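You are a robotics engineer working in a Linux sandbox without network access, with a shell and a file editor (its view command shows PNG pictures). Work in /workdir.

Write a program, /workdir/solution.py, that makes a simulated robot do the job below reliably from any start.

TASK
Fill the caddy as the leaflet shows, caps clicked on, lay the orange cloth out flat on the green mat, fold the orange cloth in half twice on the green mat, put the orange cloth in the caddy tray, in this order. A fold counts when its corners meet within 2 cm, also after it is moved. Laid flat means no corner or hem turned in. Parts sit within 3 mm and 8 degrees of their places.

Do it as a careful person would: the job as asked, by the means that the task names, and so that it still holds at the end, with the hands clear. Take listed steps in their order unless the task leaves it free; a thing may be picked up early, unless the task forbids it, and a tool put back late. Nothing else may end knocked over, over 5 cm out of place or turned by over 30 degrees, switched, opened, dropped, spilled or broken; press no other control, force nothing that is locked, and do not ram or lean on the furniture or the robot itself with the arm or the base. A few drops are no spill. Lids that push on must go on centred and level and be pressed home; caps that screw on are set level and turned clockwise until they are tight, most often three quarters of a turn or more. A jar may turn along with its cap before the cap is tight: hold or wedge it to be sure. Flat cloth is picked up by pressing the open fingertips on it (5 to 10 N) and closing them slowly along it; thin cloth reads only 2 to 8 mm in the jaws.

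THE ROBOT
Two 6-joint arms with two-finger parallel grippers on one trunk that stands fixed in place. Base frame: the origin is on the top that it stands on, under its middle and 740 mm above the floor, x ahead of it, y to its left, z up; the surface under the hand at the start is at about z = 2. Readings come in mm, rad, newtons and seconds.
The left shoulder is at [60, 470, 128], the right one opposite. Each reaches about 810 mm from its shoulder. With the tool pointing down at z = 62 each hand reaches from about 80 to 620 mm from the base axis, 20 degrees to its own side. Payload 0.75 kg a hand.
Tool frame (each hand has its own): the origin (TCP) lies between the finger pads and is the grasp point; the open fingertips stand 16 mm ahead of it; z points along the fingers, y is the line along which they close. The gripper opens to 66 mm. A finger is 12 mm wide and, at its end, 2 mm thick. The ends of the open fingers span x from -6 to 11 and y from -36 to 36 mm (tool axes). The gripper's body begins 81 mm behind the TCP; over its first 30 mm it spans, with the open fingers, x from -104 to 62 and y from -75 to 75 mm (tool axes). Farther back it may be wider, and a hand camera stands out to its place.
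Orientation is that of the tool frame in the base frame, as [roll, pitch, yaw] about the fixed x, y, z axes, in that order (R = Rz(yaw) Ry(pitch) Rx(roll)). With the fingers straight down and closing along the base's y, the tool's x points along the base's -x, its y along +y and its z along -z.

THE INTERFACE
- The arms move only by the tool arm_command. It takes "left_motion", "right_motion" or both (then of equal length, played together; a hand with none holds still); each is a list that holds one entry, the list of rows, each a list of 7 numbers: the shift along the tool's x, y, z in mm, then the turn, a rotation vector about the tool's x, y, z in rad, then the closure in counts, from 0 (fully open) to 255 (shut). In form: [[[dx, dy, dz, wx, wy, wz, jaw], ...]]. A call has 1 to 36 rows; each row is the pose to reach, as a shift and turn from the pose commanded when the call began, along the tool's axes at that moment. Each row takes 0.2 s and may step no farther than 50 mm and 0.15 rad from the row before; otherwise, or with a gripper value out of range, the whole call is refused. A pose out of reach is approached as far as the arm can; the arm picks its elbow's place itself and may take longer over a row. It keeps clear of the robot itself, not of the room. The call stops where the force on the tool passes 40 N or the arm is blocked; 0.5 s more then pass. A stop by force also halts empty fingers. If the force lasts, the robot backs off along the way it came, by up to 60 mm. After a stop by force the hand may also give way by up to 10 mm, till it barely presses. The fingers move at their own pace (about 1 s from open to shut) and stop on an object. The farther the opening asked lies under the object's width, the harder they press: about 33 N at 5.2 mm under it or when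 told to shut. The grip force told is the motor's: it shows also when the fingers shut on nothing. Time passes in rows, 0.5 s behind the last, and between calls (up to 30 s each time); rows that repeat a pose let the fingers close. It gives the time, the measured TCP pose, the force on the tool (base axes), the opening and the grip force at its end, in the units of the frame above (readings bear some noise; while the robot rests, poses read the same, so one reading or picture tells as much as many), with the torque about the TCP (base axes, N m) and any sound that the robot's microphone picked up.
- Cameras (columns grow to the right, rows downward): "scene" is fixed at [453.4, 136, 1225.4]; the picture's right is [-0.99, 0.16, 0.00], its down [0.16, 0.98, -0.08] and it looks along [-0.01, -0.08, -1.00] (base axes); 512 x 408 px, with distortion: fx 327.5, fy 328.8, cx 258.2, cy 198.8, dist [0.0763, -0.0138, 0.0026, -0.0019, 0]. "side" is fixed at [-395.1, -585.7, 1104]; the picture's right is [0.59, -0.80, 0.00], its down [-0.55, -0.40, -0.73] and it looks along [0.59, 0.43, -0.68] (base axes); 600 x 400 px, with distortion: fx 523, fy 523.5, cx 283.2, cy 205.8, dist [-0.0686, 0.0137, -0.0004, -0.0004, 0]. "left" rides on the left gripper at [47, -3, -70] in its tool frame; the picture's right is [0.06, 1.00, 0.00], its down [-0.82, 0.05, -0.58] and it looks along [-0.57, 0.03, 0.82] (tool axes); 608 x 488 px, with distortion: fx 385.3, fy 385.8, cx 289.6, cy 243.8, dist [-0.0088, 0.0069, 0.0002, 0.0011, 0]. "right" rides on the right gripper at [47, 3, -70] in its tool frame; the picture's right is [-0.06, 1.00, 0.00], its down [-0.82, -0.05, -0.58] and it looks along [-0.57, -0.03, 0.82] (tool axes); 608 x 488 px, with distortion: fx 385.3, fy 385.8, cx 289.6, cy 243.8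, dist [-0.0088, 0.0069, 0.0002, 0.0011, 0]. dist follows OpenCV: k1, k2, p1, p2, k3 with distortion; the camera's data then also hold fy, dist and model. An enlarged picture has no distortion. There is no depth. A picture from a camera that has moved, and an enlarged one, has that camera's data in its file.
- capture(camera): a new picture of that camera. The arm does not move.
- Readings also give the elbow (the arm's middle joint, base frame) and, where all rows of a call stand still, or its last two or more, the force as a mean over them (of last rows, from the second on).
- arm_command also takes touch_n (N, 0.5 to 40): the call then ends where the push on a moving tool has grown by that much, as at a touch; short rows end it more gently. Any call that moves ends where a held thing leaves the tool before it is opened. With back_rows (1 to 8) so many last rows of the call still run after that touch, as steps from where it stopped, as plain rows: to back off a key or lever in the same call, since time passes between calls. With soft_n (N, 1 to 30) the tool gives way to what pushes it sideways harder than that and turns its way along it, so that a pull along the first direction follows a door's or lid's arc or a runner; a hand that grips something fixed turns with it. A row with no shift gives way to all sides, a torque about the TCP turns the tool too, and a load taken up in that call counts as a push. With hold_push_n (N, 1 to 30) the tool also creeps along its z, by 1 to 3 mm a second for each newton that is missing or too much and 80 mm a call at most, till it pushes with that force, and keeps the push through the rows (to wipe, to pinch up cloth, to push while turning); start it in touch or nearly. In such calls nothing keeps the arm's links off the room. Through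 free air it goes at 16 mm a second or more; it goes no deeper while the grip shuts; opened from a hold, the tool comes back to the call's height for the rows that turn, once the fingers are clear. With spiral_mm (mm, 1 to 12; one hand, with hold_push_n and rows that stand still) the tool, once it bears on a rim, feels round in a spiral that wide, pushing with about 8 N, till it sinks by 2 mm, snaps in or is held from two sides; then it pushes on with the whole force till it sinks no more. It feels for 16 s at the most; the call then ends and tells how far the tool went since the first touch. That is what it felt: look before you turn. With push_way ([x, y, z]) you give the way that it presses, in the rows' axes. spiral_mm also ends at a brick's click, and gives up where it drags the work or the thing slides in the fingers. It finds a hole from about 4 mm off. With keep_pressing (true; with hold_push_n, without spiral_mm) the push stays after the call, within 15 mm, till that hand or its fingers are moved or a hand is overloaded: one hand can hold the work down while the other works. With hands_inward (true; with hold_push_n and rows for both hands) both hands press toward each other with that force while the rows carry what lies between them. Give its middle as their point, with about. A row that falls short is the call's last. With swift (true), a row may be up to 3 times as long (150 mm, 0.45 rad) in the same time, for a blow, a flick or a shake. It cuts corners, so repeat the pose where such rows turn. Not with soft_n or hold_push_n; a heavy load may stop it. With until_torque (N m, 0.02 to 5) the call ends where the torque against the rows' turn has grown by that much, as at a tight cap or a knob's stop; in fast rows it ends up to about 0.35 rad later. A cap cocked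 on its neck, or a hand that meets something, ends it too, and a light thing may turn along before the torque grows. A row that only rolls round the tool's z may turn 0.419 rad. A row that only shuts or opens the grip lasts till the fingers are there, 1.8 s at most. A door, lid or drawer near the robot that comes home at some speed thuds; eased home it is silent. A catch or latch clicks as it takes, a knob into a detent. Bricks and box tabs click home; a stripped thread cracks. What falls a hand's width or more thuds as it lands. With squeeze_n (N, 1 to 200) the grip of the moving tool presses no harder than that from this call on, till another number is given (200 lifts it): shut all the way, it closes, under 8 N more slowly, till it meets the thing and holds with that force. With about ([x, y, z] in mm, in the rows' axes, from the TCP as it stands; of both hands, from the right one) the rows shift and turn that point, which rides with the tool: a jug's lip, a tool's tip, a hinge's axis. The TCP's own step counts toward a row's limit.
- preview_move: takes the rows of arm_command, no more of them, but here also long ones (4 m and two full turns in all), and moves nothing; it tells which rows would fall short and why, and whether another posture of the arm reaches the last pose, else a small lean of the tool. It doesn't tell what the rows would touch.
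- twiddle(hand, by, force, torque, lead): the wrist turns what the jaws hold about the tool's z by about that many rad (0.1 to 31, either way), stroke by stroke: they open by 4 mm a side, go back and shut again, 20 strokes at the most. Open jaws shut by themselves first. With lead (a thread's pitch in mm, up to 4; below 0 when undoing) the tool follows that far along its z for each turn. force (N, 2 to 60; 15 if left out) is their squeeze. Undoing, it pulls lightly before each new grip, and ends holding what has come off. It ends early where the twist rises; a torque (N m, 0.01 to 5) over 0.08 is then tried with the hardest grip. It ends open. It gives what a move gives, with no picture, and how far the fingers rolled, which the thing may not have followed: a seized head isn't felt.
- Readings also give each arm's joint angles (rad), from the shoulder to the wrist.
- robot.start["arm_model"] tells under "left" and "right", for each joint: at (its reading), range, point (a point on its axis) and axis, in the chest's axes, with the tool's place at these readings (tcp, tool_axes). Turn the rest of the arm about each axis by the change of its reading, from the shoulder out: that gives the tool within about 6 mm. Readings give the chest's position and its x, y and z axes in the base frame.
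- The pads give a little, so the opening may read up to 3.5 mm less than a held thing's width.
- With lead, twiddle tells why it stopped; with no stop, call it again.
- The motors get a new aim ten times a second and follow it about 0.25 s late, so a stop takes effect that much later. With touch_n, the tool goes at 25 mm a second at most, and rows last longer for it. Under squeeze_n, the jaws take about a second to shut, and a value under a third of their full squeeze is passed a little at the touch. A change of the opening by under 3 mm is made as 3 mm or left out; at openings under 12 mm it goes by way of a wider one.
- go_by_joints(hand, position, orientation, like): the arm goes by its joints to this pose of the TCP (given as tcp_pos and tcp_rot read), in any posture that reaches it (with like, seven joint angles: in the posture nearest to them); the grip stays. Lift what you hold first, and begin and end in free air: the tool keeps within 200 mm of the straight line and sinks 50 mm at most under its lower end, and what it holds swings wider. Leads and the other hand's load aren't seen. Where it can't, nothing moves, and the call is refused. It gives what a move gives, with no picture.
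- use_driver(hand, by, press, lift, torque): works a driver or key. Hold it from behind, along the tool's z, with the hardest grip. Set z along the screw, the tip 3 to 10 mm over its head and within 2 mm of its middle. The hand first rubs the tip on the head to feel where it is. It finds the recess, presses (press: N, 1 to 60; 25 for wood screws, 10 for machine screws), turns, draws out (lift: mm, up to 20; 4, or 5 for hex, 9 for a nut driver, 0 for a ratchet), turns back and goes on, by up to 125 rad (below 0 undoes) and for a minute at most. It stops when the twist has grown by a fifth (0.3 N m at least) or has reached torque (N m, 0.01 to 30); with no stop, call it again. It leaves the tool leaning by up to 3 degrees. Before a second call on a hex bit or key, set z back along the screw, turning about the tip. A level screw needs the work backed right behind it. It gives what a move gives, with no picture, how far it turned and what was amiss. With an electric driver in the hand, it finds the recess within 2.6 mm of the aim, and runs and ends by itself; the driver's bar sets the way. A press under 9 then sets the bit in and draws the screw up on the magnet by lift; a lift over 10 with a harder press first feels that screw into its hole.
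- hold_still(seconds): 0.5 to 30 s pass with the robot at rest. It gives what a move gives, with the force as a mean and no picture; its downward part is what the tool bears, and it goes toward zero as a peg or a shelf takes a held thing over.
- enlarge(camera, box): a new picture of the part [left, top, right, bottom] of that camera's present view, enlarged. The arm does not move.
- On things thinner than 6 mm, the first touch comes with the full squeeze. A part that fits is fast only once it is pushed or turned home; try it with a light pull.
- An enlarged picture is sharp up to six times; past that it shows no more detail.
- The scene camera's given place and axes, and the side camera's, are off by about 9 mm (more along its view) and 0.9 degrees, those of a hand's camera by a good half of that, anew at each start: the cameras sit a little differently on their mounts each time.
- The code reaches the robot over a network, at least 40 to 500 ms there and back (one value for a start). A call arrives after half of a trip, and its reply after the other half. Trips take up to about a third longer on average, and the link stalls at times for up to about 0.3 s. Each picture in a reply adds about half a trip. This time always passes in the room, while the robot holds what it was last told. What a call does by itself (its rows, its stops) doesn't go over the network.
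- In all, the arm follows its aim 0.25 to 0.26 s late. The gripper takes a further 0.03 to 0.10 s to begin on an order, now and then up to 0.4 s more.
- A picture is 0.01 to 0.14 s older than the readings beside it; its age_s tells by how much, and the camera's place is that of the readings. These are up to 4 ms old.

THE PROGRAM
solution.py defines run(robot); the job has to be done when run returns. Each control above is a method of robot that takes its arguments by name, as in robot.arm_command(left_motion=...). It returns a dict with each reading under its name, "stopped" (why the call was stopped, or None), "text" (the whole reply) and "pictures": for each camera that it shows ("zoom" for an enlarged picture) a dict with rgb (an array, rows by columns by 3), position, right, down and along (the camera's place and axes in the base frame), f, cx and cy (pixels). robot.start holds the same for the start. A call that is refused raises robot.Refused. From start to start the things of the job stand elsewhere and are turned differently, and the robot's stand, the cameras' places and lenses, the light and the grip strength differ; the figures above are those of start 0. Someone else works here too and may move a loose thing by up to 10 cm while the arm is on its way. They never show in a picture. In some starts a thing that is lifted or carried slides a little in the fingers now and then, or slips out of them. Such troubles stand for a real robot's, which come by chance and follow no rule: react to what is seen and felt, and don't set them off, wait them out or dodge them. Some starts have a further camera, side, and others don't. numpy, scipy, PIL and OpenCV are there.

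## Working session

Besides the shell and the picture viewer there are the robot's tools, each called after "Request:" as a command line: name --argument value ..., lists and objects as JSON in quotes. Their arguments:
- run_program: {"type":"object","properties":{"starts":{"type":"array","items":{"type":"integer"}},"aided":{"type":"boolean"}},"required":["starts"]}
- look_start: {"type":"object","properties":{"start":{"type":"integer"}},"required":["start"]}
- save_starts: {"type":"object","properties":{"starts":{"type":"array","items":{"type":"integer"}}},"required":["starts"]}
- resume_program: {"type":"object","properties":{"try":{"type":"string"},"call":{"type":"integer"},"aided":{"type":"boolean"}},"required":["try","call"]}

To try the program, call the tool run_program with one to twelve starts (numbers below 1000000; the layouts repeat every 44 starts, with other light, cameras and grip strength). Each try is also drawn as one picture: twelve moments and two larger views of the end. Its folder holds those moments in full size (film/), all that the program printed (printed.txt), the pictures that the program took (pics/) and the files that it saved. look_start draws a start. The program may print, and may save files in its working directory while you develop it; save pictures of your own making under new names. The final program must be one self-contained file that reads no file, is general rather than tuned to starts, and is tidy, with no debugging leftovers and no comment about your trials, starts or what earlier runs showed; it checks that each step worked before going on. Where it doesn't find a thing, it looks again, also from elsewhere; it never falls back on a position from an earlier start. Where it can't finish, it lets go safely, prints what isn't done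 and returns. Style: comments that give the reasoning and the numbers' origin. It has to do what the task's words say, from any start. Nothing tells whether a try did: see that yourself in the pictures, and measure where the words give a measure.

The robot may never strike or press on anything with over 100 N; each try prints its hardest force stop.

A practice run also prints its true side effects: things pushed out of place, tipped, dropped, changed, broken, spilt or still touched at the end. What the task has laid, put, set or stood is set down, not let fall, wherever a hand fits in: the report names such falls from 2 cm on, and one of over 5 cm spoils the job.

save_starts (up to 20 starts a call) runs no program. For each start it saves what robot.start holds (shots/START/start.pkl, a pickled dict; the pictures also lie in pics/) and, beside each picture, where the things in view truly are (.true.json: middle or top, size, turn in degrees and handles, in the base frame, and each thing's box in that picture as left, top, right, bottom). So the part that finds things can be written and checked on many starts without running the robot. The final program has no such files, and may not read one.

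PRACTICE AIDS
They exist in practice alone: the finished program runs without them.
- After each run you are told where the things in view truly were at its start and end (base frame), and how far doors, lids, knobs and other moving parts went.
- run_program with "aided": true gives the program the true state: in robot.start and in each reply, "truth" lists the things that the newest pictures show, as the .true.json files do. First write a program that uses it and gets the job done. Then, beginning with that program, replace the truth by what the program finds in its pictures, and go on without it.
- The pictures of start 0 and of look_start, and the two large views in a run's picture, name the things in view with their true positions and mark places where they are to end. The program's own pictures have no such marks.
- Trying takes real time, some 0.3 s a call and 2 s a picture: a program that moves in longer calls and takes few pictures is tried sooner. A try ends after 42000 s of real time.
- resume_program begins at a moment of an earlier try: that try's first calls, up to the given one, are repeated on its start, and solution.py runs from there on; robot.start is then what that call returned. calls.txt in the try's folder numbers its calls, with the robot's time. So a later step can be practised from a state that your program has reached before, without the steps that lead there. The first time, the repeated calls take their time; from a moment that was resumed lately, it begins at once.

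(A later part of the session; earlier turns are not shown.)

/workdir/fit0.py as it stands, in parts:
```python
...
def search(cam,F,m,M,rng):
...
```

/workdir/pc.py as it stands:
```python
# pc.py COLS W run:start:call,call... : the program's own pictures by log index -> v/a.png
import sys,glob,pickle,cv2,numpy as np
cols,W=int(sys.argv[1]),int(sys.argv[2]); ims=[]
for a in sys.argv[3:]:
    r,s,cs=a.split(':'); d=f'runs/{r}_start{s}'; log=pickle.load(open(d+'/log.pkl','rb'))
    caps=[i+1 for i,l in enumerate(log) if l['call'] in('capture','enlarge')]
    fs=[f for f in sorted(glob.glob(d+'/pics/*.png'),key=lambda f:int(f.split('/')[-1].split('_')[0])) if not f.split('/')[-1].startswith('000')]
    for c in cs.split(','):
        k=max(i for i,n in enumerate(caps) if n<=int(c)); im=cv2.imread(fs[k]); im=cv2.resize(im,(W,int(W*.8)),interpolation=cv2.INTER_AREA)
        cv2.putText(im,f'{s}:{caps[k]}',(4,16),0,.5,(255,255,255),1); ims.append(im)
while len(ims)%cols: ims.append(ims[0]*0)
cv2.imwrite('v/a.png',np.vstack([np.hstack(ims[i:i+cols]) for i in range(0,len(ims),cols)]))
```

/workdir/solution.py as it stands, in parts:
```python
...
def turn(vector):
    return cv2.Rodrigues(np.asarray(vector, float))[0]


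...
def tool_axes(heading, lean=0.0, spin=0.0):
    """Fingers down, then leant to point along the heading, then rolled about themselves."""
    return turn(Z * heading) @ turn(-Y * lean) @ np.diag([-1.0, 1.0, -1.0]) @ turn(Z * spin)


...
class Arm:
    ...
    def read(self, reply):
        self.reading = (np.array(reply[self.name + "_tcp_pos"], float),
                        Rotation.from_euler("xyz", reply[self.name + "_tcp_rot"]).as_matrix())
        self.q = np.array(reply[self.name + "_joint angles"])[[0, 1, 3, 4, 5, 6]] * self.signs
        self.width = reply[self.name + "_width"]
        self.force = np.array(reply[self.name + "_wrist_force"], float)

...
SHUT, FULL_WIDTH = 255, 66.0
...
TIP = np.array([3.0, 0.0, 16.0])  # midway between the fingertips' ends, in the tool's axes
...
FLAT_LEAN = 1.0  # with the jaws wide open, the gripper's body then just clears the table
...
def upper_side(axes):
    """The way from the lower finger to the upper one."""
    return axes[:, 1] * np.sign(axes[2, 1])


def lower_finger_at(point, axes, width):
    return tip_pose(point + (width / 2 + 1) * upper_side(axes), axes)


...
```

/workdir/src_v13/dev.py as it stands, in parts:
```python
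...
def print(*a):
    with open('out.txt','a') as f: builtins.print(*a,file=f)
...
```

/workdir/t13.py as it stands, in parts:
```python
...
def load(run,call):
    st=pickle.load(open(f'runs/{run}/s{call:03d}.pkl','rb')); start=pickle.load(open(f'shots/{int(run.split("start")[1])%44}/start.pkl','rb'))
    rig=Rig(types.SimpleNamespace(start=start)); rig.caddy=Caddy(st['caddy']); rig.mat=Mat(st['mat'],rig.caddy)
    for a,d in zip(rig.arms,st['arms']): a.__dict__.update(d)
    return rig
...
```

```bash
cd /workdir && python3 f12.py 061 062 063 064 && cat > f18.py <<'E'
import pickle,numpy as np,re
A=pickle.load(open('f12.pkl','rb')); f=lambda v:''.join('%4.0f'%x for x in v); L=np.linalg.norm
print('id     | Dlift | L-corner lift| w  D0  D1  D2 | R-corner(clamp) | R err over | L err over | R spring | L spring | L3 off | L4 off | L3,L4 over y')
for a in A:
    E={}
    for e in a['ev']:
        if e[0]=='off' and 'off' in E: continue
        if e[0]=='open' and not e[4]: continue
        E[e[0]]=e
    if 'over' not in E or 'off' not in E or len(E['open'][4])<2: continue
    c,o,p,q,li=E['clamped'],E['over'],E['open'],E['off'],E['lifted']
    T=np.array(eval(re.search(r'\[\[.*?\]\]',o[5])[0]))
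    base=q[2][0]*[1,1,0]
    print(a['id'][1:].ljust(6),'|%4.0f'%L(li[4][0]-li[2][2:].mean(0)),'| %.1f%4.0f%4.0f%4.0f'%(c[3][1],L(c[4][0]-c[4][1]),L(T[0]-T[1]),L(o[4][0]-o[4][1])),'|%4.0f%4.0f'%(L(c[4][1]-c[2][2]),L(c[4][1]-c[2][3])),'|',f(o[4][1][:2]-T[1]),'|',f(o[4][0][:2]-T[0]),'|',f((p[4][1]-o[4][1])[:2]),'|',f((p[4][0]-o[4][0])[:2]),'|',f((q[2][2]-base)[:2]),'|',f((q[2][3]-base)[:2]),'|',f([(o[2][2]-base)[1],(o[2][3]-base)[1]]),'| far',f((q[2][0]-li[2][0])[:2]),f((np.r_[T[1],0]-base)[:2]))
E
python3 f18.py
```

```text
55
id     | Dlift | L-corner lift| w  D0  D1  D2 | R-corner(clamp) | R err over | L err over | R spring | L spring | L3 off | L4 off | L3,L4 over y
61:46  | 117 | 1.9  80  92  84 |  46  37 |    0   4 |   -3  -4 |   20 -14 |   14   9 |   12  -1 |    4  -9 |   -3   0 | far   -1   0  -12  29
61:54  | 119 | 1.8  83  86  83 |  43  39 |    2   1 |   -1  -3 |   14  -8 |    1  -6 |   17  -3 |    8  -9 |   -1  -2 | far   -2   0  -16  30
61:66  | 118 | 1.7  77  91  84 |  45  43 |    0   3 |   -4  -4 |   22 -14 |   13   4 |  -90  54 |    6  -3 |   54  -6 | far  -12  -3    4  34
61:70  | 115 | 2.0  77  92  81 |  47  40 |   -1   6 |   -3  -5 |   22 -16 |   12   7 |    9  -3 |    0  -8 |    4   3 | far    0  -1  -17  30
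61:74  | 117 | 1.8  80  77  76 |  42  36 |   -2   2 |    1   1 |   16   1 |   -1 -11 |    7   8 |    0   7 |   11  11 | far  -12  -4   -3  47
61:75  | 119 | 2.1  80  79  74 |  32  35 |    0   2 |   -1  -3 |   18  -2 |    0  -9 |    5  16 |    5   2 |   21  15 | far   -7  -2   -3  45
61:76  | 121 | 1.8  83  92  88 |  40  41 |    0   1 |   -3  -3 |   14  -9 |   12   6 |    7   1 |    5  -8 |   -3  -3 | far   -3  -1  -16  31
61:81  | 118 | 1.6  82  78  77 |  38  31 |   -1   0 |    2  -1 |   12  -3 |   -1  -9 |  -86  63 |   -2  14 |   63  22 | far  -11  -4  -10  49
61:81  | 122 | 2.1  82  72  73 |  47  45 |   -1   1 |    1   1 |    8   0 |    1  -9 |   21   7 |   17   9 |   13  14 | far   -1   0  -12  48
61:82  | 115 | 2.0  76  82  79 |  45  42 |   -2   3 |   -6   0 |   11 -10 |   13  -3 |   20 -34 |    6 -39 |  -24 -31 | far    0  -1   -2   7
61:84  | 117 | 1.5  84  95  89 |  34  35 |   -1   3 |   -4  -3 |   21 -14 |   16   7 |  -91  56 |   -1  -5 |   56  -7 | far  -11  -4   -1  28
62:44  | 122 | 1.6  88  98  93 |  56  58 |    2   1 |   -4  -3 |   14  -8 |   13   4 |   19 -16 |   22 -15 |    5   2 | far   -5   0  -31  24
62:44  | 119 | 1.8  82  93  84 |  49  33 |    1   5 |   -2  -3 |   18 -15 |    9   2 |   33 -23 |   22 -23 |    1  18 | far   -3  -1  -18  30
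62:45  | 120 | 1.7  83  96  91 |  59  58 |    1   3 |    0  -2 |   16   0 |    8   1 |   17  -4 |   15  -8 |   20  10 | far   -4   0  -34  29
62:45  | 120 | 1.7  84  95  87 |  64  50 |   -1   4 |   -1  -4 |   20  -7 |   10   5 |   17   0 |   -1  -8 |   15  -2 | far   -5   0  -36  28
62:48  | 121 | 1.6  87  98  91 |  59  62 |    2   3 |   -1  -4 |   12  -7 |    4  -6 |   12  -1 |   12  -8 |   21   8 | far   -4  -1  -37  28
62:53  | 119 | 2.0  77  85  82 |  45  43 |    0   2 |   -1  -2 |   13  -6 |    2  -6 |   11   2 |    3  -3 |    4   3 | far   -2   0  -21  33
62:56  | 118 | 2.0  83  97  91 |  47  42 |    1   3 |   -2  -3 |   16 -14 |    5  -1 |   30 -24 |   32 -27 |    3   0 | far   -4  -1  -25  25
62:58  | 122 | 2.7  81  90  84 |  39  28 |    0   2 |   -3  -4 |   13 -10 |    9   1 |   29  -9 |   23 -19 |    0  19 | far   -4   0  -16  30
62:58  | 107 | 2.4  89  93  91 |   4  30 |    1   2 |   -2   0 |   15  -7 |    1 -10 |   42  17 |  -21   2 |   30  13 | far   -3   0  -21  31
62:63  | 122 | 1.9  83  89  84 |  43  47 |    3   2 |   -2  -3 |   12  -5 |    5  -5 |   13  -5 |   15  -7 |   -3  -2 | far   -4  -1  -16  32
62:71  | 120 | 2.0  85  98  91 |  39  42 |    2   4 |   -3  -2 |   17 -12 |    8  -1 |   16  -7 |   10 -14 |    3   0 | far   -2   0  -27  26
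62:77  | 118 | 1.9  81  87  82 |  54  44 |   -1   3 |   -1  -2 |   19  -5 |    1  -7 |   18   0 |   14   7 |    9  13 | far   -6  -1  -13  36
62:79  | 120 | 1.8  83  95  89 |  43  45 |    0   2 |   -3  -4 |   23 -14 |   10   4 |   15  -1 |   15  -6 |   -3  -3 | far   -2  -1  -22  27
62:85  | 120 | 2.0  85  96  92 |  45  44 |    2   2 |    0  -2 |   16  -8 |    3  -2 |   20   0 |   19  -3 |    8   4 | far   -5  -2  -17  31
63:43  | 122 | 1.7  84  98  92 |  56  55 |    1   3 |   -1  -3 |   11  -6 |    5  -5 |   39  -6 |   35 -12 |    3  -5 | far   -4   0  -22  17
63:49  | 120 | 1.7  81  96  90 |  56  45 |   -2   1 |   -4  -5 |   14  -6 |   17   8 |   14   0 |    3  -7 |    8   3 | far   -4   0  -33  31
63:50  | 122 | 1.9  85  98  90 |  45  48 |    2   3 |   -3  -4 |   14  -8 |   10   3 |   11  -7 |   10 -10 |    0  -3 | far   -3  -1  -23  25
63:51  | 112 | 2.0  84  91  89 |  32  45 |    0   2 |    1   0 |    9  -1 |   -7 -12 |   25  30 |   15   5 |   30   3 | far   -6  -2  -18  33
63:52  | 118 | 1.7  88 105 100 |  55  51 |    3   1 |   -2  -3 |   14  -9 |   10   1 |    8   2 |    7  -5 |   12   5 | far   -2  -1  -40  21
63:52  | 122 | 2.0  90 101  98 |  45  45 |    1   1 |   -1  -2 |   14  -7 |    6  -3 |   11 -10 |    4 -12 |    2  -3 | far   -2  -1  -28  21
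63:55  | 119 | 1.9  82  97  89 |  43  43 |    1   2 |   -4  -6 |   13 -11 |   14   7 |   14  -4 |   13  -6 |   -6  -3 | far   -3  -2  -21  28
63:57  | 121 | 1.7  88 103  94 |  53  45 |    0   3 |   -5  -6 |   20  -8 |   24  15 |    5  -6 |    3   2 |    1  11 | far    0   0  -36  25
63:59  | 119 | 1.8  81  95  91 |  43  44 |    0   1 |   -1  -3 |   13  -2 |    7   1 |   15  10 |   14   3 |    3   3 | far   -5  -2  -23  32
63:60  | 121 | 8.4  85  90  84 |  52  36 |    1   3 |   -1  -3 |   18  -1 |    6  -3 |    2  -9 |  -18 -16 |    0  -3 | far   -2  -1  -30  21
63:61  | 120 | 2.2  84  90  81 |  59  21 |    2   4 |   -6  -3 |   19  -8 |   13   5 |   15 -18 |   -3 -14 |    8  23 | far   -5   0  -34  26
63:61  | 118 | 3.2  81  95  84 |  34  31 |    1   4 |   -4  -6 |   14 -13 |   15   9 |   20 -11 |   21 -14 |    1   6 | far   -7   0  -25  29
63:77  | 121 | 1.9  84  94  90 |  49  44 |   -1   3 |    0  -2 |   14  -7 |    3  -5 |    7  -3 |    7   0 |    1   6 | far   -4  -1  -25  31
64:49  | 122 | 1.7  87  95  91 |  46  45 |   -1   0 |   -2  -4 |   14  -8 |    9   2 |    8  -2 |    2  -8 |    1  -4 | far   -3   0  -33  29
64:59  | 117 | 1.9  78  98  82 |  44  40 |   -2   8 |   -7  -8 |   26 -21 |   27  19 |    3 -19 |  -10 -24 |   -5  -6 | far   -7  -1  -27  23
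64:60  | 120 | 1.9  82  93  87 |  41  43 |    2   4 |   -1  -2 |   16  -3 |    6  -2 |    2  -3 |   -2  -6 |    1   2 | far   -5  -2  -27  31
64:65  | 114 | 2.1  74  95  80 |  53  50 |   -2   7 |   -7  -8 |   22 -21 |   29  18 |  -11 -25 |  -16 -29 |   -9  -7 | far   -5  -1  -26  28
64:68  | 122 | 2.0  80  80  80 |  50  42 |    4  -1 |   -1  -2 |   12   0 |    3  -6 |    5 -12 |  -14 -19 |  -24 -16 | far   -6  -3  -28  18
```

```bash
cd /workdir && python3 pc.py 4 400 064:62:243,248,253,258 064:49:245,252,255,260 064:61:163,167,169,171 && python3 - <<'E'
exec(open('/workdir/solution.py').read().split('# ---- dev only')[0])
np.set_printoptions(precision=1,suppress=True)
along=X; inward=Y
axes = turn(-inward * FLAT_LEAN) @ turn(along * 0.42) @ tool_axes(0, 0, -np.pi / 2)
print(axes.T*100, upper_side(axes)*66)
p=lower_finger_at(np.array([38,64,7.]),axes,FULL_WIDTH); print(p[0], p[0]+axes@TIP)
E
```

```text
[[ 34.3 -91.3 -22. ]
 [-54.    0.  -84.1]
 [ 76.8  40.8 -49.3]] [35.7 -0.  55.5]
[43.  60.2 44.2] [56.4 64.  35.6]
```

View /workdir/v/a.png

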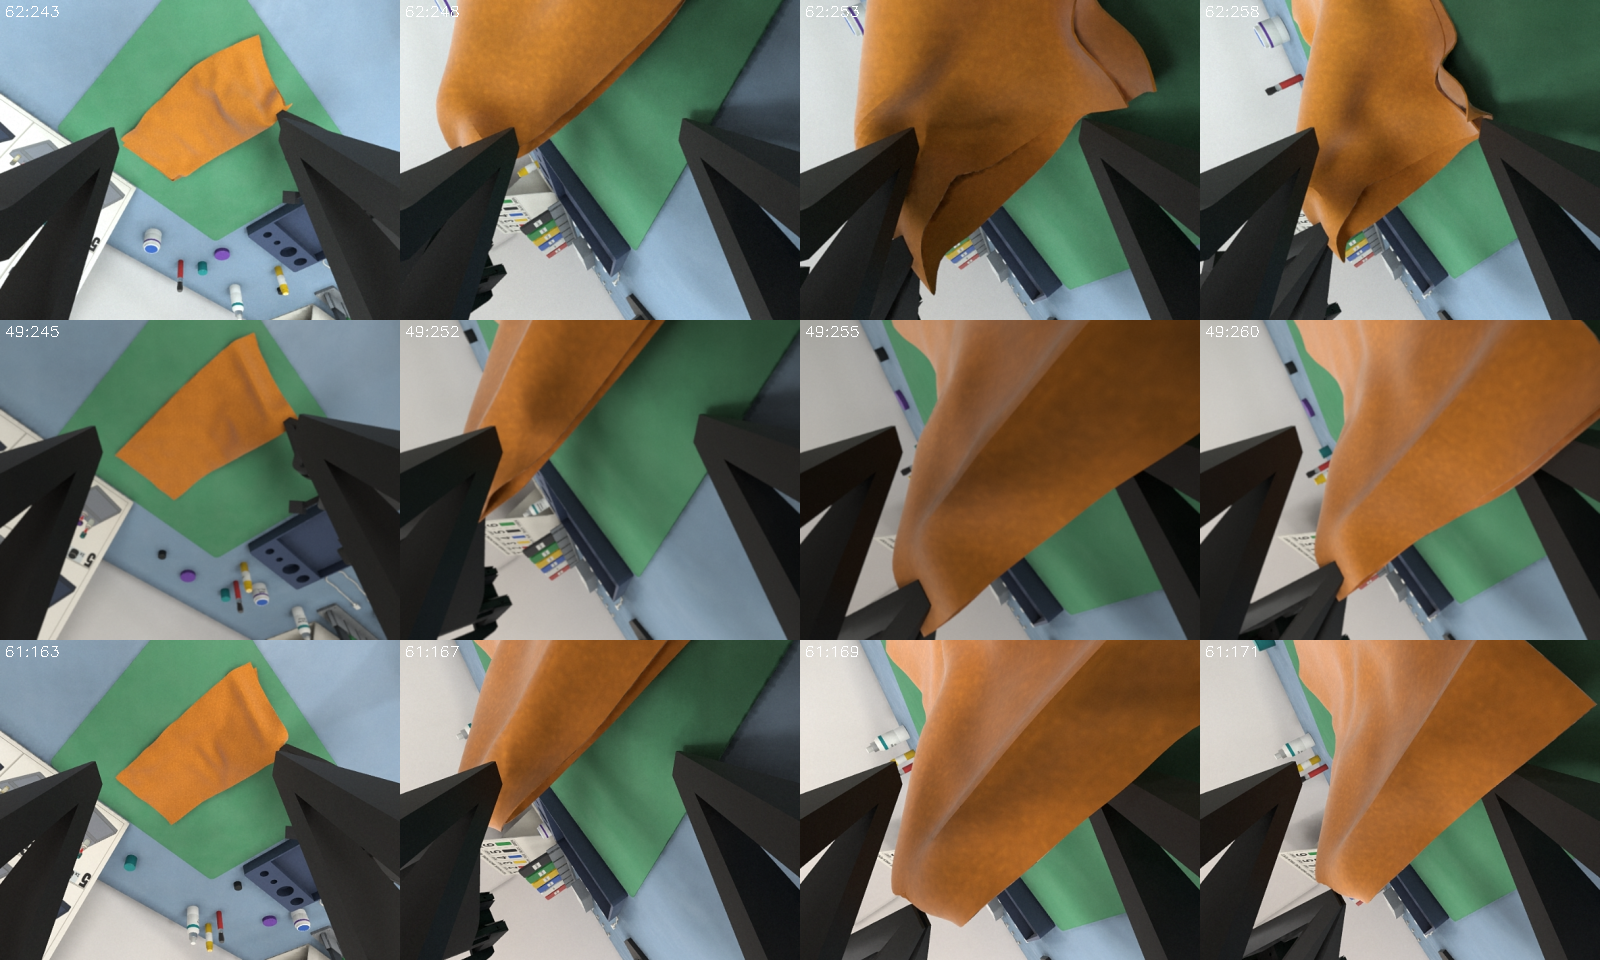

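```bash
cd /workdir && python3 - <<'E'
import pickle,numpy as np
L=pickle.load(open('runs/064_start98/log.pkl','rb'))
for i in range(51,62):
    l=L[i]; T=l.get('truth') or []; T=T['things'] if isinstance(T,dict) else T
    s=[ (t['centre'],t.get('tilt')) for t in T if t['name']=='screen spray']
    m=l['kw'].get('left_motion')
    print(i+1,l['call'],l.get('time_s'),l.get('left_tcp_pos'),l.get('left_width'),m and (len(m[0]),m[0][-1][6]),{k:v for k,v in l['kw'].items() if 'motion' not in k and k not in('position','orientation','like')},l.get('heard'),s)
E
python3 kl.py 064 49,52,68,59,60,61,62,64,65 '^pinch$|^pinch ' | cut -c1-120 | grep pinch; sed -n '/def recover/,/^    def fill/p' src/e_caddy.py
```

```text
52 arm_command 81.0 [663.1, 255.9, 54.7] 47.0 (3, 74) {} None [([661.0, 254.0, 45.0], 0)]
53 arm_command 82.0 [665.4, 254.8, 52.9] 47.0 (1, 74) {} None [([661.0, 254.0, 45.0], 0)]
54 arm_command 83.4 [664.9, 254.3, 49.4] 28.8 (1, 255) {} None [([662.0, 256.0, 45.0], 1)]
55 arm_command 86.1 [630.0, 267.3, 162.8] 0.0 (7, 255) {} None [([567.0, 224.0, 15.0], 90)]
56 arm_command 87.7 [630.0, 267.3, 162.8] 0.0 (4, 255) {} None [([567.0, 224.0, 15.0], 90)]
57 arm_command 89.5 [630.0, 267.3, 162.8] 65.9 (1, 0) {} None [([567.0, 224.0, 15.0], 90)]
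58 arm_command 90.4 [630.1, 266.9, 191.3] 65.9 (1, 0) {} None [([567.0, 224.0, 15.0], 90)]
59 go_by_joints 91.5 [630.2, 266.5, 191.0] 65.9 None {'hand': 'left'} None [([567.0, 224.0, 15.0], 90)]
60 arm_command 94.3 [440.4, 372.6, 339.9] 65.9 (10, 0) {} None [([567.0, 224.0, 15.0], 90)]
61 capture None None None None {'camera': 'left'} None [([567.0, 224.0, 15.0], 90)]
62 arm_command 96.8 [432.3, 189.9, 305.9] 65.9 (6, 0) {} None [([567.0, 224.0, 15.0], 90)]
  #167 pinch [1.7, 4.5] [[219,-189,4],[491,-181,3],[481,67,3],[203,53,5]] 0.8916.0 The cloth has to be laid out again: t
  #232 pinch [2.2, 2.5] [[212,-190,4],[487,-181,3],[479,66,3],[201,53,4]] 0.8916.0 DONE
  #247 pinch [5.3, 2.0] [[224,-184,3],[217,61,3],[492,67,3],[498,-178,3]] 0.8916.0 The cloth has to be laid out again: t
  #177 pinch [6.2, 1.6] [[208,-169,3],[482,-179,13],[485,69,3],[209,57,3]] 0.8816.0 The cloth has to be laid out again: 
  #271 pinch [2.0, 1.6] [[209,57,6],[218,-187,9],[496,-178,3],[486,69,3]] 0.916.0 The cloth has to be laid out again: th
  #376 pinch [3.1, 65.9] [[249,227,22],[253,216,8],[242,210,7],[256,207,9]] 0.2434.0 NOTDONE 1
  #178 pinch [1.8, 1.8] [[223,-179,3],[498,-177,3],[491,68,3],[218,63,3]] 0.924.0 The cloth has to be laid out again: th
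  #193 pinch [1.9, 1.9] [[498,-174,3],[490,71,3],[214,70,3],[222,-173,3]] 0.922.0 DONE
  #150 pinch [2.0, 2.5] [[214,-187,4],[488,-185,4],[489,59,7],[211,65,3]] 0.8916.0 The cloth has to be laid out again: a
  #229 pinch [1.6, 1.6] [[215,-183,3],[490,-178,4],[485,72,3],[208,63,3]] 0.913.0 The cloth has to be laid out again: th
  #216 pinch [1.7, 2.0] [[212,57,7],[232,-180,17],[503,-175,3],[486,66,11]] 0.8917.0 The cloth has to be laid out again:
  #133 pinch [1.9, 1.9] [[483,68,3],[492,-177,3],[218,-183,3],[206,60,3]] 0.918.0 The cloth has to be laid out again: th
    def recover(self):
        """After a setback: gets the hand clear, and stands down whatever it still holds."""
        rig, arm, part = self.rig, self.arm, self.load
        rig.stay({arm: arm.jaw}, rows=4)
        if part and arm.width < EMPTY:
            self.load = None
            rig.stay({arm: 0})
        elif part and arm.width < 2 * part.radius - 5:
            # It has slid down till the fingers caught it by its narrow end, which their opening tells.
            heights, radii, _ = part.profile[:-1].T
            off = np.abs(2 * radii - 1.5 - arm.width)
            caught = heights[off < off.min() + 0.5].mean()
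            self.hold = (self.hold[0] + self.hold[1] * ((TIP - self.hold[0]) @ self.hold[1] - caught), self.hold[1])
        rig.rise([arm], CRUISE + max(60, length(self.hold[0]) if self.load else 0))
        rig.fix_aim(arm)
        if self.load:
            self.stage()

    def fill(self):
```

```bash
cd /workdir && grep -l 'PICK' runs/*/out.txt | wc -l; grep -l 'PICK BRUSH' runs/*/out.txt | sed 's/.*start//;s/\/.*//' | sort -nu | tr '\n' ' '; echo; grep -H '^#.* setback' runs/*/out.txt | cut -c6-150 | tail -30
```

```text
43
0 16 25 27 28 29 30 31 32 36 37 39 40 41 42 43 49 50 51 52 55 57 59 60 61 77 
032_start16/out.txt:#266 t=354.2 setback black cap the black cap is not where it was
032_start16/out.txt:#279 t=373.1 setback black cap the black cap is not where it was
032_start29/out.txt:#203 t=261.1 setback purple cap the purple cap is not where it was
032_start4/out.txt:#111 t=183.7 setback putty pot the putty pot does not go into its place
034_start0/out.txt:#310 t=373.4 setback teal cap the left hand cannot reach [419. 350. 121.]
034_start16/out.txt:#359 t=456.4 setback purple cap a move was stopped: stopped in row 5 (left hand): the force on the tool passed its limit at 4
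034_start4/out.txt:#127 t=201.1 setback teal cap the left hand cannot reach [660. -16.  32.]
035_start0/out.txt:#271 t=346.4 setback brush the brush is not where it was
035_start0/out.txt:#281 t=358.9 setback brush the brush is not where it was
035_start0/out.txt:#291 t=371.0 setback brush the brush is not where it was
035_start21/out.txt:#214 t=312.9 setback purple cap the purple cap is not seen in its place
035_start24/out.txt:#131 t=207.2 setback teal cap the teal cap is not where it was
035_start24/out.txt:#297 t=460.1 setback black cap the black cap is not seen in its place
056_start31/out.txt:#138 t=166.5 setback teal cap the teal cap is not where it was
056_start31/out.txt:#229 t=276.7 setback teal cap the teal cap does not go into its place
056_start31/out.txt:#315 t=381.6 setback teal cap the teal cap does not go into its place
056_start36/out.txt:#82 t=102.0 setback putty pot the putty pot is not where it was
056_start36/out.txt:#101 t=125.0 setback putty pot the putty pot is not where it was
056_start36/out.txt:#114 t=142.8 setback putty pot the putty pot is not where it was
056_start36/out.txt:#137 t=169.8 setback putty pot the putty pot is not seen in the fingers
056_start39/out.txt:#53 t=79.8 setback spray the spray is not where it was
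056_start40/out.txt:#77 t=101.7 setback putty pot the putty pot is not seen in the fingers
056_start40/out.txt:#241 t=295.3 setback teal cap the teal cap does not go into its place
063_start43/out.txt:#131 t=163.1 setback teal cap the teal cap is not where it was
063_start51/out.txt:#99 t=140.0 setback putty pot a move was stopped: stopped in row 7 (left hand): the held thing left the tool; the commanded p
063_start52/out.txt:#74 t=95.4 setback putty pot the putty pot is not where it was
063_start61/out.txt:#68 t=101.2 setback putty pot the putty pot is not where it was
063_start98/out.txt:#55 t=85.7 setback spray a move was stopped: stopped in row 6 (left hand): the held thing left the tool; the commanded pose i
063_start98/out.txt:#70 t=115.9 setback spray a move was stopped: stopped in row 4 (left hand): the held thing left the tool; the commanded pose 
064_start98/out.txt:#55 t=86.1 setback spray a move was stopped: stopped in row 7 (left hand): the held thing left the tool; the commanded pose i
```

```bash
cd /workdir && cat src/d_parts.py
```

```text
# ---------------------------------------------------------------------------
# The caddy's parts: their shapes, the room around them, and how a hand can get at them.
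# ---------------------------------------------------------------------------

TIP = np.array([3.0, 0.0, 16.0])  # midway between the fingertips' ends, in the tool's axes
CRUISE = 118.0  # above the tallest thing among the parts, the capped spray in its well


OTHER, WHITE, TEAL, PURPLE, YELLOW, RED, BLUE, BLACK = range(1, 9)
UNSURE = -1  # glossy or mottled: no edge is looked for there


def ramp(values, low, high):
    return np.clip((values - low) / (high - low), 0, 1)


def likeness(colours, paint):
    """From 0 to 1, how well these colours suit a paint.  The ranges allow for shade and colour casts."""
    hue, saturation, value = np.moveaxis(cv2.cvtColor(colours.astype(np.float32), cv2.COLOR_RGB2HSV), -1, 0)
    if paint == WHITE:
        return ramp(colours[..., 0] / (colours[..., 2] + 1), 0.82, 0.94) * ramp(saturation, 0.3, 0.2) * ramp(value, 55, 85)
    if paint == BLACK:
        return ramp(value, 100, 70) * ramp(np.ptp(colours, axis=-1), 20, 9)
    if paint <= OTHER:
        return 0 * hue
    middle, half, vivid = {TEAL: (178, 17, 0.5), PURPLE: (274, 26, 0.33), YELLOW: (47, 11, 0.55),
                           RED: (356, 19, 0.24), BLUE: (221, 14, 0.52)}[paint]
    off = np.abs((hue - middle + 180) % 360 - 180)
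    return ramp(off, half + 4, half - 4) * ramp(saturation, vivid - 0.1, vivid + 0.1) * ramp(value, 14, 28)


class Part:
    """A round thing that stands on `foot`.  The fingertips reach down to `grip` above that.

    Its profile is a list of (height, radius, paint from there to the next), measured in close views.
    """

    def __init__(self, name, profile, grip, well=None, on=None, seat=None, depth=None):
        self.name, self.profile, self.grip = name, np.array(profile, float), grip
        self.height, self.radius = self.profile[:, :2].max(0)
        self.opening = 2 * self.radius + 16
        self.well, self.on, self.seat, self.depth = well, on, seat, depth
        self.foot, self.axis, self.done = None, Z, False

    @property
    def middle(self):
        return self.foot + self.axis * self.height / 2

    def around(self, heights, radii, angles, pose=None):
        """Points at these heights, radii and angles, and the level way outward at each."""
        foot, axis = pose or (self.foot, self.axis)
        first = unit(np.cross(axis, X if abs(axis[0]) < 0.9 else Y))
        out = np.cos(angles)[..., None] * first + np.sin(angles)[..., None] * np.cross(axis, first)
        return foot + np.asarray(heights)[..., None] * axis + np.asarray(radii)[..., None] * out, out

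    def skin(self, pose):
        heights = np.linspace(0, self.height, 2 + int(self.height / 20))
        return self.around(heights[:, None], self.radius, np.arange(8) * np.pi / 4, pose)[0].reshape(-1, 3)

    def draw(self, labels, camera, own=True, pose=None):
        """Paints the part into a picture of labels, its farthest rings first."""
        foot, axis = pose or (self.foot, self.axis)
        heights, radii, paints = self.profile.T
        rings = self.around(heights[:, None], radii[:, None], np.linspace(0, 2 * np.pi, 32), pose)[0]
        if camera.depth(rings).min() < 10:
            return
        rings, eye = (camera.project(rings) * 16).astype(np.int32), (camera.position - foot) @ axis
        for k in np.argsort(-np.abs((heights[1:] + heights[:-1]) / 2 - eye) - 1e-3 * (radii[1:] + radii[:-1])):
            cv2.fillConvexPoly(labels, cv2.convexHull(np.vstack(rings[k:k + 2])), int(paints[k]) if own else -1, shift=4)


def make_parts():
    """In the leaflet's order.  A cap's seat is the height of its rim on its holder, `depth` below the neck's top."""
    spray = Part("spray", [(0, 15.2, WHITE), (50.3, 15.45, TEAL), (56.8, 15.4, WHITE), (61.3, 15.25, WHITE),
                           (67.8, 10.2, UNSURE), (77.6, 10.1, UNSURE), (77.6, 6, UNSURE), (90, 6, UNSURE),
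                           (90, 0, 0)], 36, well=1)
    pot = Part("putty pot", [(0, 19.25, WHITE), (28.3, 19.35, PURPLE), (32.2, 19.3, WHITE), (35, 19.25, WHITE),
                             (35.5, 16.3, WHITE), (41.5, 16.3, WHITE), (42, 14.55, BLUE), (42, 0, 0)], 24, well=2)
    tube = Part("swab tube", [(0, 8.9, YELLOW), (25.5, 9.2, WHITE), (49.6, 9.15, YELLOW), (62, 8.95, YELLOW),
                              (62, 7.2, YELLOW), (70, 7.2, YELLOW), (70, 6.5, UNSURE), (70, 0, 0)], 36, well=4)
    brush = Part("brush", [(0, 6.85, RED), (48.5, 6.85, OTHER), (58, 6.7, OTHER), (58, 5.8, BLACK), (72, 7.45, BLACK),
                           (78, 6, BLACK), (78, 0, 0)], 32, well=3)
    caps = [Part(name, [(0, radius, paint), (height - 0.6, radius, paint), (height, radius - 0.6, paint), (height, 0, 0)],
                 grip, None, *fit)
            for name, paint, radius, height, grip, *fit in (("teal cap", TEAL, 12.4, 25.2, 6, spray, 68.5, 9.5),
                                                            ("purple cap", PURPLE, 19.2, 9.9, 2.5, pot, 36, 6.2),
                                                            ("black cap", BLACK, 9.33, 13.9, 3, tube, 62, 8))]
    return [spray, pot, tube, *caps, brush]


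def colours_at(camera, pixels):
    return np.stack([sample(camera.smooth[..., k], pixels) for k in range(3)], -1)


class PartFit:
    """A part's shape laid on a picture.  `spread` is how far foot and axis may be from `pose`, as a matrix.

    `cover` labels the picture with -1 wherever something else is in front of the part.
    """

    def __init__(self, camera, part, pose, spread, cover, reach=3.0):
        def moved(change):
            change = spread @ change[:6]
            return pose[0] + change[:3], turn(change[3:]) @ pose[1]

        def misses(change):
            # Blur and gloss swell or shrink the whole outline by up to half a pixel: the last unknown.
            off = camera.project(part.around(*marks[found].T, moved(change))[0]) - pixels[found]
            return (off * normals[found]).sum(1) + 0.4 * change[6] * outward[found]

        def costs(change):
            # Neighbouring marks err together, so each counts as good to two pixels; far ones count less.
            values = misses(change)
            return np.r_[values / 2 / (1 + (values / max(0.6, width / 5)) ** 2) ** 0.25, change]

        change, scale = np.zeros(7), camera.focus[0] / camera.depth(pose[0] + pose[1] * part.height / 2)
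        for width in np.maximum(2.5, reach * scale * np.array([1, 0.5, 0.25, 0])):
            marks, pixels, normals, outward, found = self.edges(camera, part, moved(change), cover, width)
            if found.sum() < 6:
                break
            change = least_squares(costs, change).x
        self.pose, self.count = moved(change), 0 if found.sum() < 6 else (np.abs(misses(change)) < 1.2).sum()
        self.share = self.count / max(1, len(marks))
        self.good = self.count >= 12 and self.share >= 0.4
        self.debug = (marks, pixels, normals, found); self.swell = change[6]

    @staticmethod
    def edges(camera, part, pose, cover, width):
        """Marks (height, radius, angle) on the visible edges, and where the picture has each."""
        labels = np.zeros(cover.shape, np.int32)
        part.draw(labels, camera, pose=pose)
        labels[cover < 0] = -1
        eye, first = camera.position - pose[0], part.around(0, 0, np.array([0, np.pi / 2]), pose)[1]
        toward, far = np.arctan2(*(first @ eye)[::-1]), length(first @ eye)
        step, marks, onward = max(1.0, 2.5 * length(eye) / camera.focus[0]), [], []
        for (low, r0, _), (high, r1, _) in zip(part.profile[:-1], part.profile[1:]):
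            for angle in np.linspace(0, 2 * np.pi, int(2 * np.pi * r0 / step), endpoint=False):
                marks.append((low, r0, angle))
                onward.append((low, r0, angle + 0.02))
            slope = (r1 - r0) / max(high - low, 1e-6)
            cosine = (r0 + slope * (eye @ pose[1] - low)) / far
            for z in np.arange(low + step / 2, high, step) if abs(cosine) < 1 else ():
                for angle in toward + np.arccos(cosine) * np.array([-1, 1]):
                    marks.append((z, r0 + slope * (z - low), angle))
                    onward.append((z + 0.2, r0 + slope * (z + 0.2 - low), angle))
        marks = np.array(marks)
        points = part.around(*marks.T, pose)[0]
        pixels = camera.project(points)
        normals = unit(camera.project(part.around(*np.array(onward).T, pose)[0]) - pixels)[:, ::-1] * [-1, 1]
        back, ahead = (sample(labels, pixels + side * 1.2 * normals, 0) for side in (-1, 1))
        shown = camera.sees(points, 4) & (back != ahead) & (np.minimum(back, ahead) >= 0) & (np.maximum(back, ahead) > OTHER)
        if part.done and part.well:
            shown &= marks[:, 0] > CADDY_TOP - CADDY_FLOOR + 1
        marks, pixels, normals, back, ahead = (values[shown] for values in (marks, pixels, normals, back, ahead))
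        if len(marks) == 0:
            return marks, pixels, normals, back, np.zeros(0, bool)
        # An edge is where one paint gives way to the other, and exactly where the colour changes most.
        steps = np.arange(-width - 1.5, width + 1.51, 0.5)
        colours = colours_at(camera, pixels[:, None] + steps[:, None] * normals[:, None])
        paints = sum(likeness(colours, paint) * (1.0 * (ahead == paint) - (back == paint))[:, None]
                     for paint in np.unique(part.profile[:, 2]))
        rises = np.maximum(paints[:, 6:] - paints[:, :-6], 0)
        changes = length(colours[:, 2:] - colours[:, :-2])[:, 2:-2]
        steps = steps[3:-3]
        best = np.argmax(rises * np.sqrt(changes) * (1 - 0.5 * (steps / width) ** 2), 1)
        weights = changes ** 3 * (np.abs(steps - steps[best, None]) < 1.6) + 1e-9
        shift = weights @ steps / weights.sum(1)
        outward = 1 * (ahead == 0) - (back == 0)
        return marks, pixels + shift[:, None] * normals, normals, outward, rises[np.arange(len(best)), best] > 0.3


def standing_score(camera, part, feet, cover):
    """For each of these feet, how well the picture shows the part standing there, and how much of it."""
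    heights, radii, paints = part.profile.T
    toward = unit((camera.position - feet) * [1, 1, 0])
    aside = np.cross(Z, toward)

    def evidence(paint, offset):
        pixels = camera.project(feet + offset)
        shown = camera.sees(feet + offset, 0) & (sample(cover, pixels, 0) == 0)
        return np.where(shown, likeness(colours_at(camera, pixels)[None], paint)[0], np.nan)

    scores = {}
    for k in np.nonzero(paints > OTHER)[0]:
        z, r, rise = heights[k:k + 2].mean(), radii[k:k + 2].mean(), heights[k + 1] - heights[k]
        if radii[k + 1] == 0:
            inner = [z * Z + 1.3 * r * way for way in (toward, -toward, aside, -aside)]
        else:
            inner = [h * Z + r * (np.cos(a) * toward + np.sin(a) * aside) for a in (-0.7, 0, 0.7) if rise > 7.5
                     for h in np.linspace(heights[k], heights[k + 1], 3 + int(rise / 20))[1:-1]]
        for offset in inner:
            scores.setdefault(paints[k], []).append(evidence(paints[k], offset))
    # Its first paint must end at its foot and its sides, or any large patch of it would do.
    halo = [(radii[0] + 5) * toward] + [side * (radii[0] + 4) * aside + heights[1] / 3 * Z for side in (-1, 1)]
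    beyond = np.nan_to_num([evidence(paints[0], offset) for offset in halo]).mean(0)
    means = [np.nansum(values, 0) / np.maximum(np.isfinite(values).sum(0), 1) for values in scores.values()]
    shown = np.isfinite(np.vstack(list(scores.values()))).mean(0)
    return (np.mean(means, 0) + np.min(means, 0)) / 2 - beyond, ramp(shown, 0.5, 1)


def find_standing(part, views, feet):
    """The foot, near one of those given, on which the views (camera, cover) agree best; or None."""
    likely, middles = np.zeros(len(feet), bool), feet + min(part.height, 24) / 2 * Z
    for camera, _ in views:
        painted = np.max([likeness(camera.smooth, paint) for paint in part.profile[:, 2]], 0)
        likely |= camera.sees(middles, 0) & (sample(painted, camera.project(middles)) > 0.3)
    if not likely.any():
        return None
    feet = feet[likely]
    scores, weights = np.moveaxis([standing_score(camera, part, feet, cover) for camera, cover in views], 1, 0)
    total, best = (scores * weights).sum(0) / (0.2 + weights.sum(0)), (0, None)
    # The best few candidates are checked by their edges.
    for _ in range(5):
        foot = feet[np.argmax(total)]
        if total.max() > 0.25:
            fit = max((PartFit(camera, part, (foot, Z), np.diag([4, 4, 0.3, 0, 0, 0]), cover, 4) for camera, cover in views),
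                      key=lambda fit: fit.count * fit.share)
            if fit.good and total.max() * fit.share > best[0]:
                best = (total.max() * fit.share, fit.pose[0])
        total[length(feet - foot) < 12] = 0
    return best[1]


def find_well(camera, centre, radius, cover):
    """The middle of the dark well that is within some 8 mm of `centre`; or None."""
    cues, hidden = cue_images(camera.rgb), grown(cover < 0, 3)
    rim = round_edge(centre, radius, BRIGHTER, 60)

    def contrast(shift):
        inner, outer = (camera.project(rim[:, :3] + shift + side * rim[:, 6:9]) for side in (-1.2, 1.2))
        shown = camera.sees(rim[:, :3] + shift) & (sample(hidden, inner, 0) == 0) & (sample(hidden, outer, 0) == 0)
        return (shown * (sample(cues[BRIGHTER], outer) - sample(cues[BRIGHTER], inner)).clip(-0.3, 0.3)).sum()

    def misses(change):
        return ((camera.project(rim[found, :3] + at_height(change, 0)) - pixels[found]) * normals[found]).sum(1)

    shift = max((x * X + y * Y for x in np.arange(-8, 8.1) for y in np.arange(-8, 8.1)), key=contrast)[:2]
    for reach in (6, 3):
        rows = np.c_[rim[:, :3] + at_height(shift, 0), rim[:, 3:]]
        shown, found, pixels, normals = find_edges(camera, cues, hidden, rows, reach)
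        if found.sum() < 15:
            return None
        shift = least_squares(misses, shift, loss="soft_l1", f_scale=0.5).x
    return centre + at_height(shift, 0) if (np.abs(misses(shift)) < 1.5).sum() > 0.65 * shown.sum() else None


def finger_cover(camera, pose, width):
    """A picture of labels with -1 on the hand's own fingers."""
    cover = np.zeros(camera.rgb.shape[:2], np.int32)
    points = finger_points(width)
    for side in (-1, 1):
        finger = pose[0] + points[(points[:, 1] * side > 0) & (points[:, 2] > -50)] @ pose[1].T
        cv2.fillConvexPoly(cover, cv2.convexHull(camera.project(finger).astype(np.int32)), -1)
    return cover


def box_points(low, high, step):
    grid = np.meshgrid(*(np.linspace(a, b, 2 + int((b - a) / step)) for a, b in zip(low, high)))
    points = np.stack(grid, -1).reshape(-1, 3)
    return points[np.any((points == low) | (points == high), 1)]


# The gripper's rails, its marker cube and its wrist by the task's text, and its camera.  The points
# lie closer than the brush is thick.  Nothing else may stand between the camera and the fingertips.
HAND_BODY = np.vstack([box_points((-35, -75, -111), (35, 75, -81), 13), box_points((-104, -35, -135), (-35, 35, -81), 13),
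                       box_points((-40, -40, -200), (40, 40, -111), 30),
                       [(x, y, z) for x, z in ((38, -76), (47, -70), (56, -64), (64, -58), (72, -77), (62, -111))
                        for y in range(-22, 23, 11)]])
LINE_OF_SIGHT = np.linspace((47, 0, -70), (20, 0, -5), 7)


def finger_points(width):
    """The fingers taper toward their ends: 10 by 2 mm there, 54 by 24 mm at the body."""
    return np.array([(x, side * (width / 2 + out), TIP[2] - back) for back in (0, 8, 16, 28, 42, 60, 80)
                     for x in np.linspace(-2 - 0.25 * back, 8 + 0.2 * back, 2 + back // 25)
                     for out in (0, min(2.5 + 0.3 * back, 24)) for side in (-1, 1)])


def box_gap(points, low, high):
    beyond = np.maximum(np.asarray(low) - points, points - np.asarray(high))
    return length(np.maximum(beyond, 0)) + np.minimum(beyond.max(-1), 0)


def room_gap(mat, points):
    """How far these points stay from the wall, the leaflet's easel and the phones' rack."""
    own = mat.own(points)
    # The leaflet leans back by 25 degrees; 19 are reckoned with.
    return min(376 - own[:, 0].max(), box_gap(own - 0.35 * own[:, 2:] * X, (168, -480, 0), (400, -22, 275)).min(),
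               box_gap(own, (50, 588, 0), (140, 1000, 148)).min(), box_gap(own, (140, 588, 0), (400, 1000, 300)).min())


def part_gap(part, points):
    along = (points - part.foot) @ part.axis
    beyond = np.c_[length(points - part.foot - along[:, None] * part.axis) - part.radius,
                   np.abs(along - part.height / 2) - part.height / 2]
    return (length(np.maximum(beyond, 0)) + np.minimum(beyond.max(1), 0)).min()


def tip_pose(tip, axes):
    return np.asarray(tip, float) - axes @ TIP, axes


def grip_pose(part, foot, heading, lean):
    """The pads bear on the two lines down the part's sides, which leaning fingers have to cross."""
    axes = tool_axes(heading, lean)
    if lean == 0:
        return tip_pose(foot + part.grip * Z, axes)
    # The camera's housing lies 74 mm behind the fingertips and 61 mm aside: it must clear the table.
    low = max(part.grip + 5 * np.sin(lean), 5 + 61 * np.sin(lean) - 74 * np.cos(lean))
    if low > part.height - 3.5:
        return None
    past = np.clip((part.height - 3 - low) / np.cos(lean), 3, 9)
    return tip_pose(foot + low * Z + past * np.sin(lean) * level(heading), axes)
```

```bash
cd /workdir && cat > f19.py <<'E'
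import pickle,numpy as np,re
A=pickle.load(open('f12.pkl','rb')); L=np.linalg.norm; R=[]
for a in A:
    E={}
    for e in a['ev']:
        if e[0]=='off' and 'off' in E: continue
        if e[0]=='open' and not e[4]: continue
        E[e[0]]=e
    if 'over' not in E or 'off' not in E or len(E['open'][4])<2: continue
    c,o,p,q,li=E['clamped'],E['over'],E['open'],E['off'],E['lifted']
    P=np.array(eval(re.search(r'\[\[.*?\]\]',li[5])[0])); T=np.array(eval(re.search(r'\[\[.*?\]\]',o[5])[0]))
    if L(q[2][2]-q[2][3])>18 or c[3][1]>2.25 or c[2][3][2]<10: continue
    held=c[4][1][:2]-P[2]; D0=L(c[4][0]-c[4][1]); top=q[2][2:].mean(0); bot=q[2][:2].mean(0); sp=(p[4][1]-o[4][1])
    R.append([D0,*held,*(top[:2]-o[4][1][:2]),*sp[:2],*(bot[:2]-P[1]),*(top-bot)[:2],(li[4][0][1]-P[2][1])])
    print(a['id'],np.round(R[-1]).astype(int))
R=np.array(R); np.set_printoptions(precision=2,suppress=True,linewidth=200); print(R.mean(0)); print(R.std(0))
for name,y,cols in (('y',R[:,4],[0]),('y',R[:,4],[2]),('y',R[:,4],[0,6]),('y',R[:,4],[0,1,6]),('y',R[:,4],[0,2,6]),('x',R[:,3],[1]),('x',R[:,3],[1,5]),('x',R[:,3],[1,0])):
    X=np.c_[np.ones(len(R)),R[:,cols]]; k=np.linalg.lstsq(X,y,rcond=None)[0]; print(name,cols,k,(y-X@k).std())
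E
python3 f19.py
```

```text
061:46 [ 80  18  30  20 -38  20 -14   0  -3   6  -4  94]
061:54 [ 83  22  30  26 -37  14  -8  -4  -6  15  -3  96]
061:74 [ 80  16  31   8 -42  16   1 -12 -24   2   8  92]
061:76 [ 83  18  30  22 -36  14  -9   0  -5   7  -4  95]
061:81 [ 82  16  32  32 -41   8   0  -4 -24  18  10  93]
061:82 [ 76  20  33  17 -46  11 -10  -8   9   6 -24  95]
062:44 [ 88  45  28  50 -40  14  -8  -8   2  18 -15  99]
062:45 [ 83  41  32  49 -38  16   0  -4   0  16  -4  96]
062:48 [ 87  47  30  47 -36  12  -7  -7   0  12  -3  94]
062:53 [ 77  27  34  28 -36  13  -6  -4   0   8   0  94]
062:56 [ 83  35  27  55 -54  16 -14  -2   0  27 -22  94]
062:63 [ 83  28  33  27 -40  12  -5  -6   0  12  -4  98]
062:71 [ 85  36  29  38 -40  17 -12  -7   1  14  -8  96]
062:77 [ 81  29  33  30 -36  19  -5  -4  11   8 -10  98]
062:79 [ 83  28  29  37 -32  23 -14  -3   1  15  -4  96]
062:85 [ 85  28  28  34 -34  16  -8  -6  -2  18  -2  94]
063:43 [ 84  39  33  58 -29  11  -6 -14   5  30  -2  95]
063:49 [ 81  35  34  44 -36  14  -6  -5   0   8  -4  95]
063:50 [ 85  30  30  32 -36  14  -8  -6   1   8  -6  97]
063:52 [ 88  41  26  44 -24  14  -9   0   4   6  -3  96]
063:52 [ 90  29  26  34 -33  14  -7  -4   2   9 -10  99]
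063:55 [ 82  27  31  34 -35  13 -11  -5   0  10  -4  92]
063:57 [ 88  42  25  40 -30  20  -8  -6   0   2  -2  96]
063:59 [ 81  26  35  38 -26  13  -2  -6   0  15   6  96]
063:77 [ 84  28  32  33 -36  14  -7  -4   0   7  -2  94]
064:49 [ 87  28  30  39 -34  14  -8  -5  -2   6  -4  92]
064:59 [ 78  26  30  26 -52  26 -21  -6   4  -4 -20  86]
064:60 [ 82  28  34  25 -40  16  -3  -8  -2  -2  -4  93]
064:65 [ 74  27  30  14 -62  22 -21  -6   1 -14 -26  78]
[ 82.91  29.66  30.52  33.83 -37.86  15.38  -8.14  -5.33  -0.95   9.88  -5.78  94.24]
[ 3.73  8.29  2.57 11.64  7.79  3.83  5.18  2.97  7.21  8.71  8.47  3.96]
y [0] [-141.92    1.26] 6.221858330585559
y [2] [-36.97  -0.03] 7.787669535663235
y [0, 6] [-119.94    1.05    0.59] 5.479294577755138
y [0, 1, 6] [-125.27    1.13   -0.06    0.57] 5.462060199608082
y [0, 2, 6] [-196.29    1.56    1.03    0.29] 5.24558852034942
x [1] [0.46 1.13] 6.967511557501643
x [1, 5] [11.1   1.13 -0.69] 6.4448802453451455
x [1, 0] [-51.31   0.95   0.69] 6.636543792677568
```

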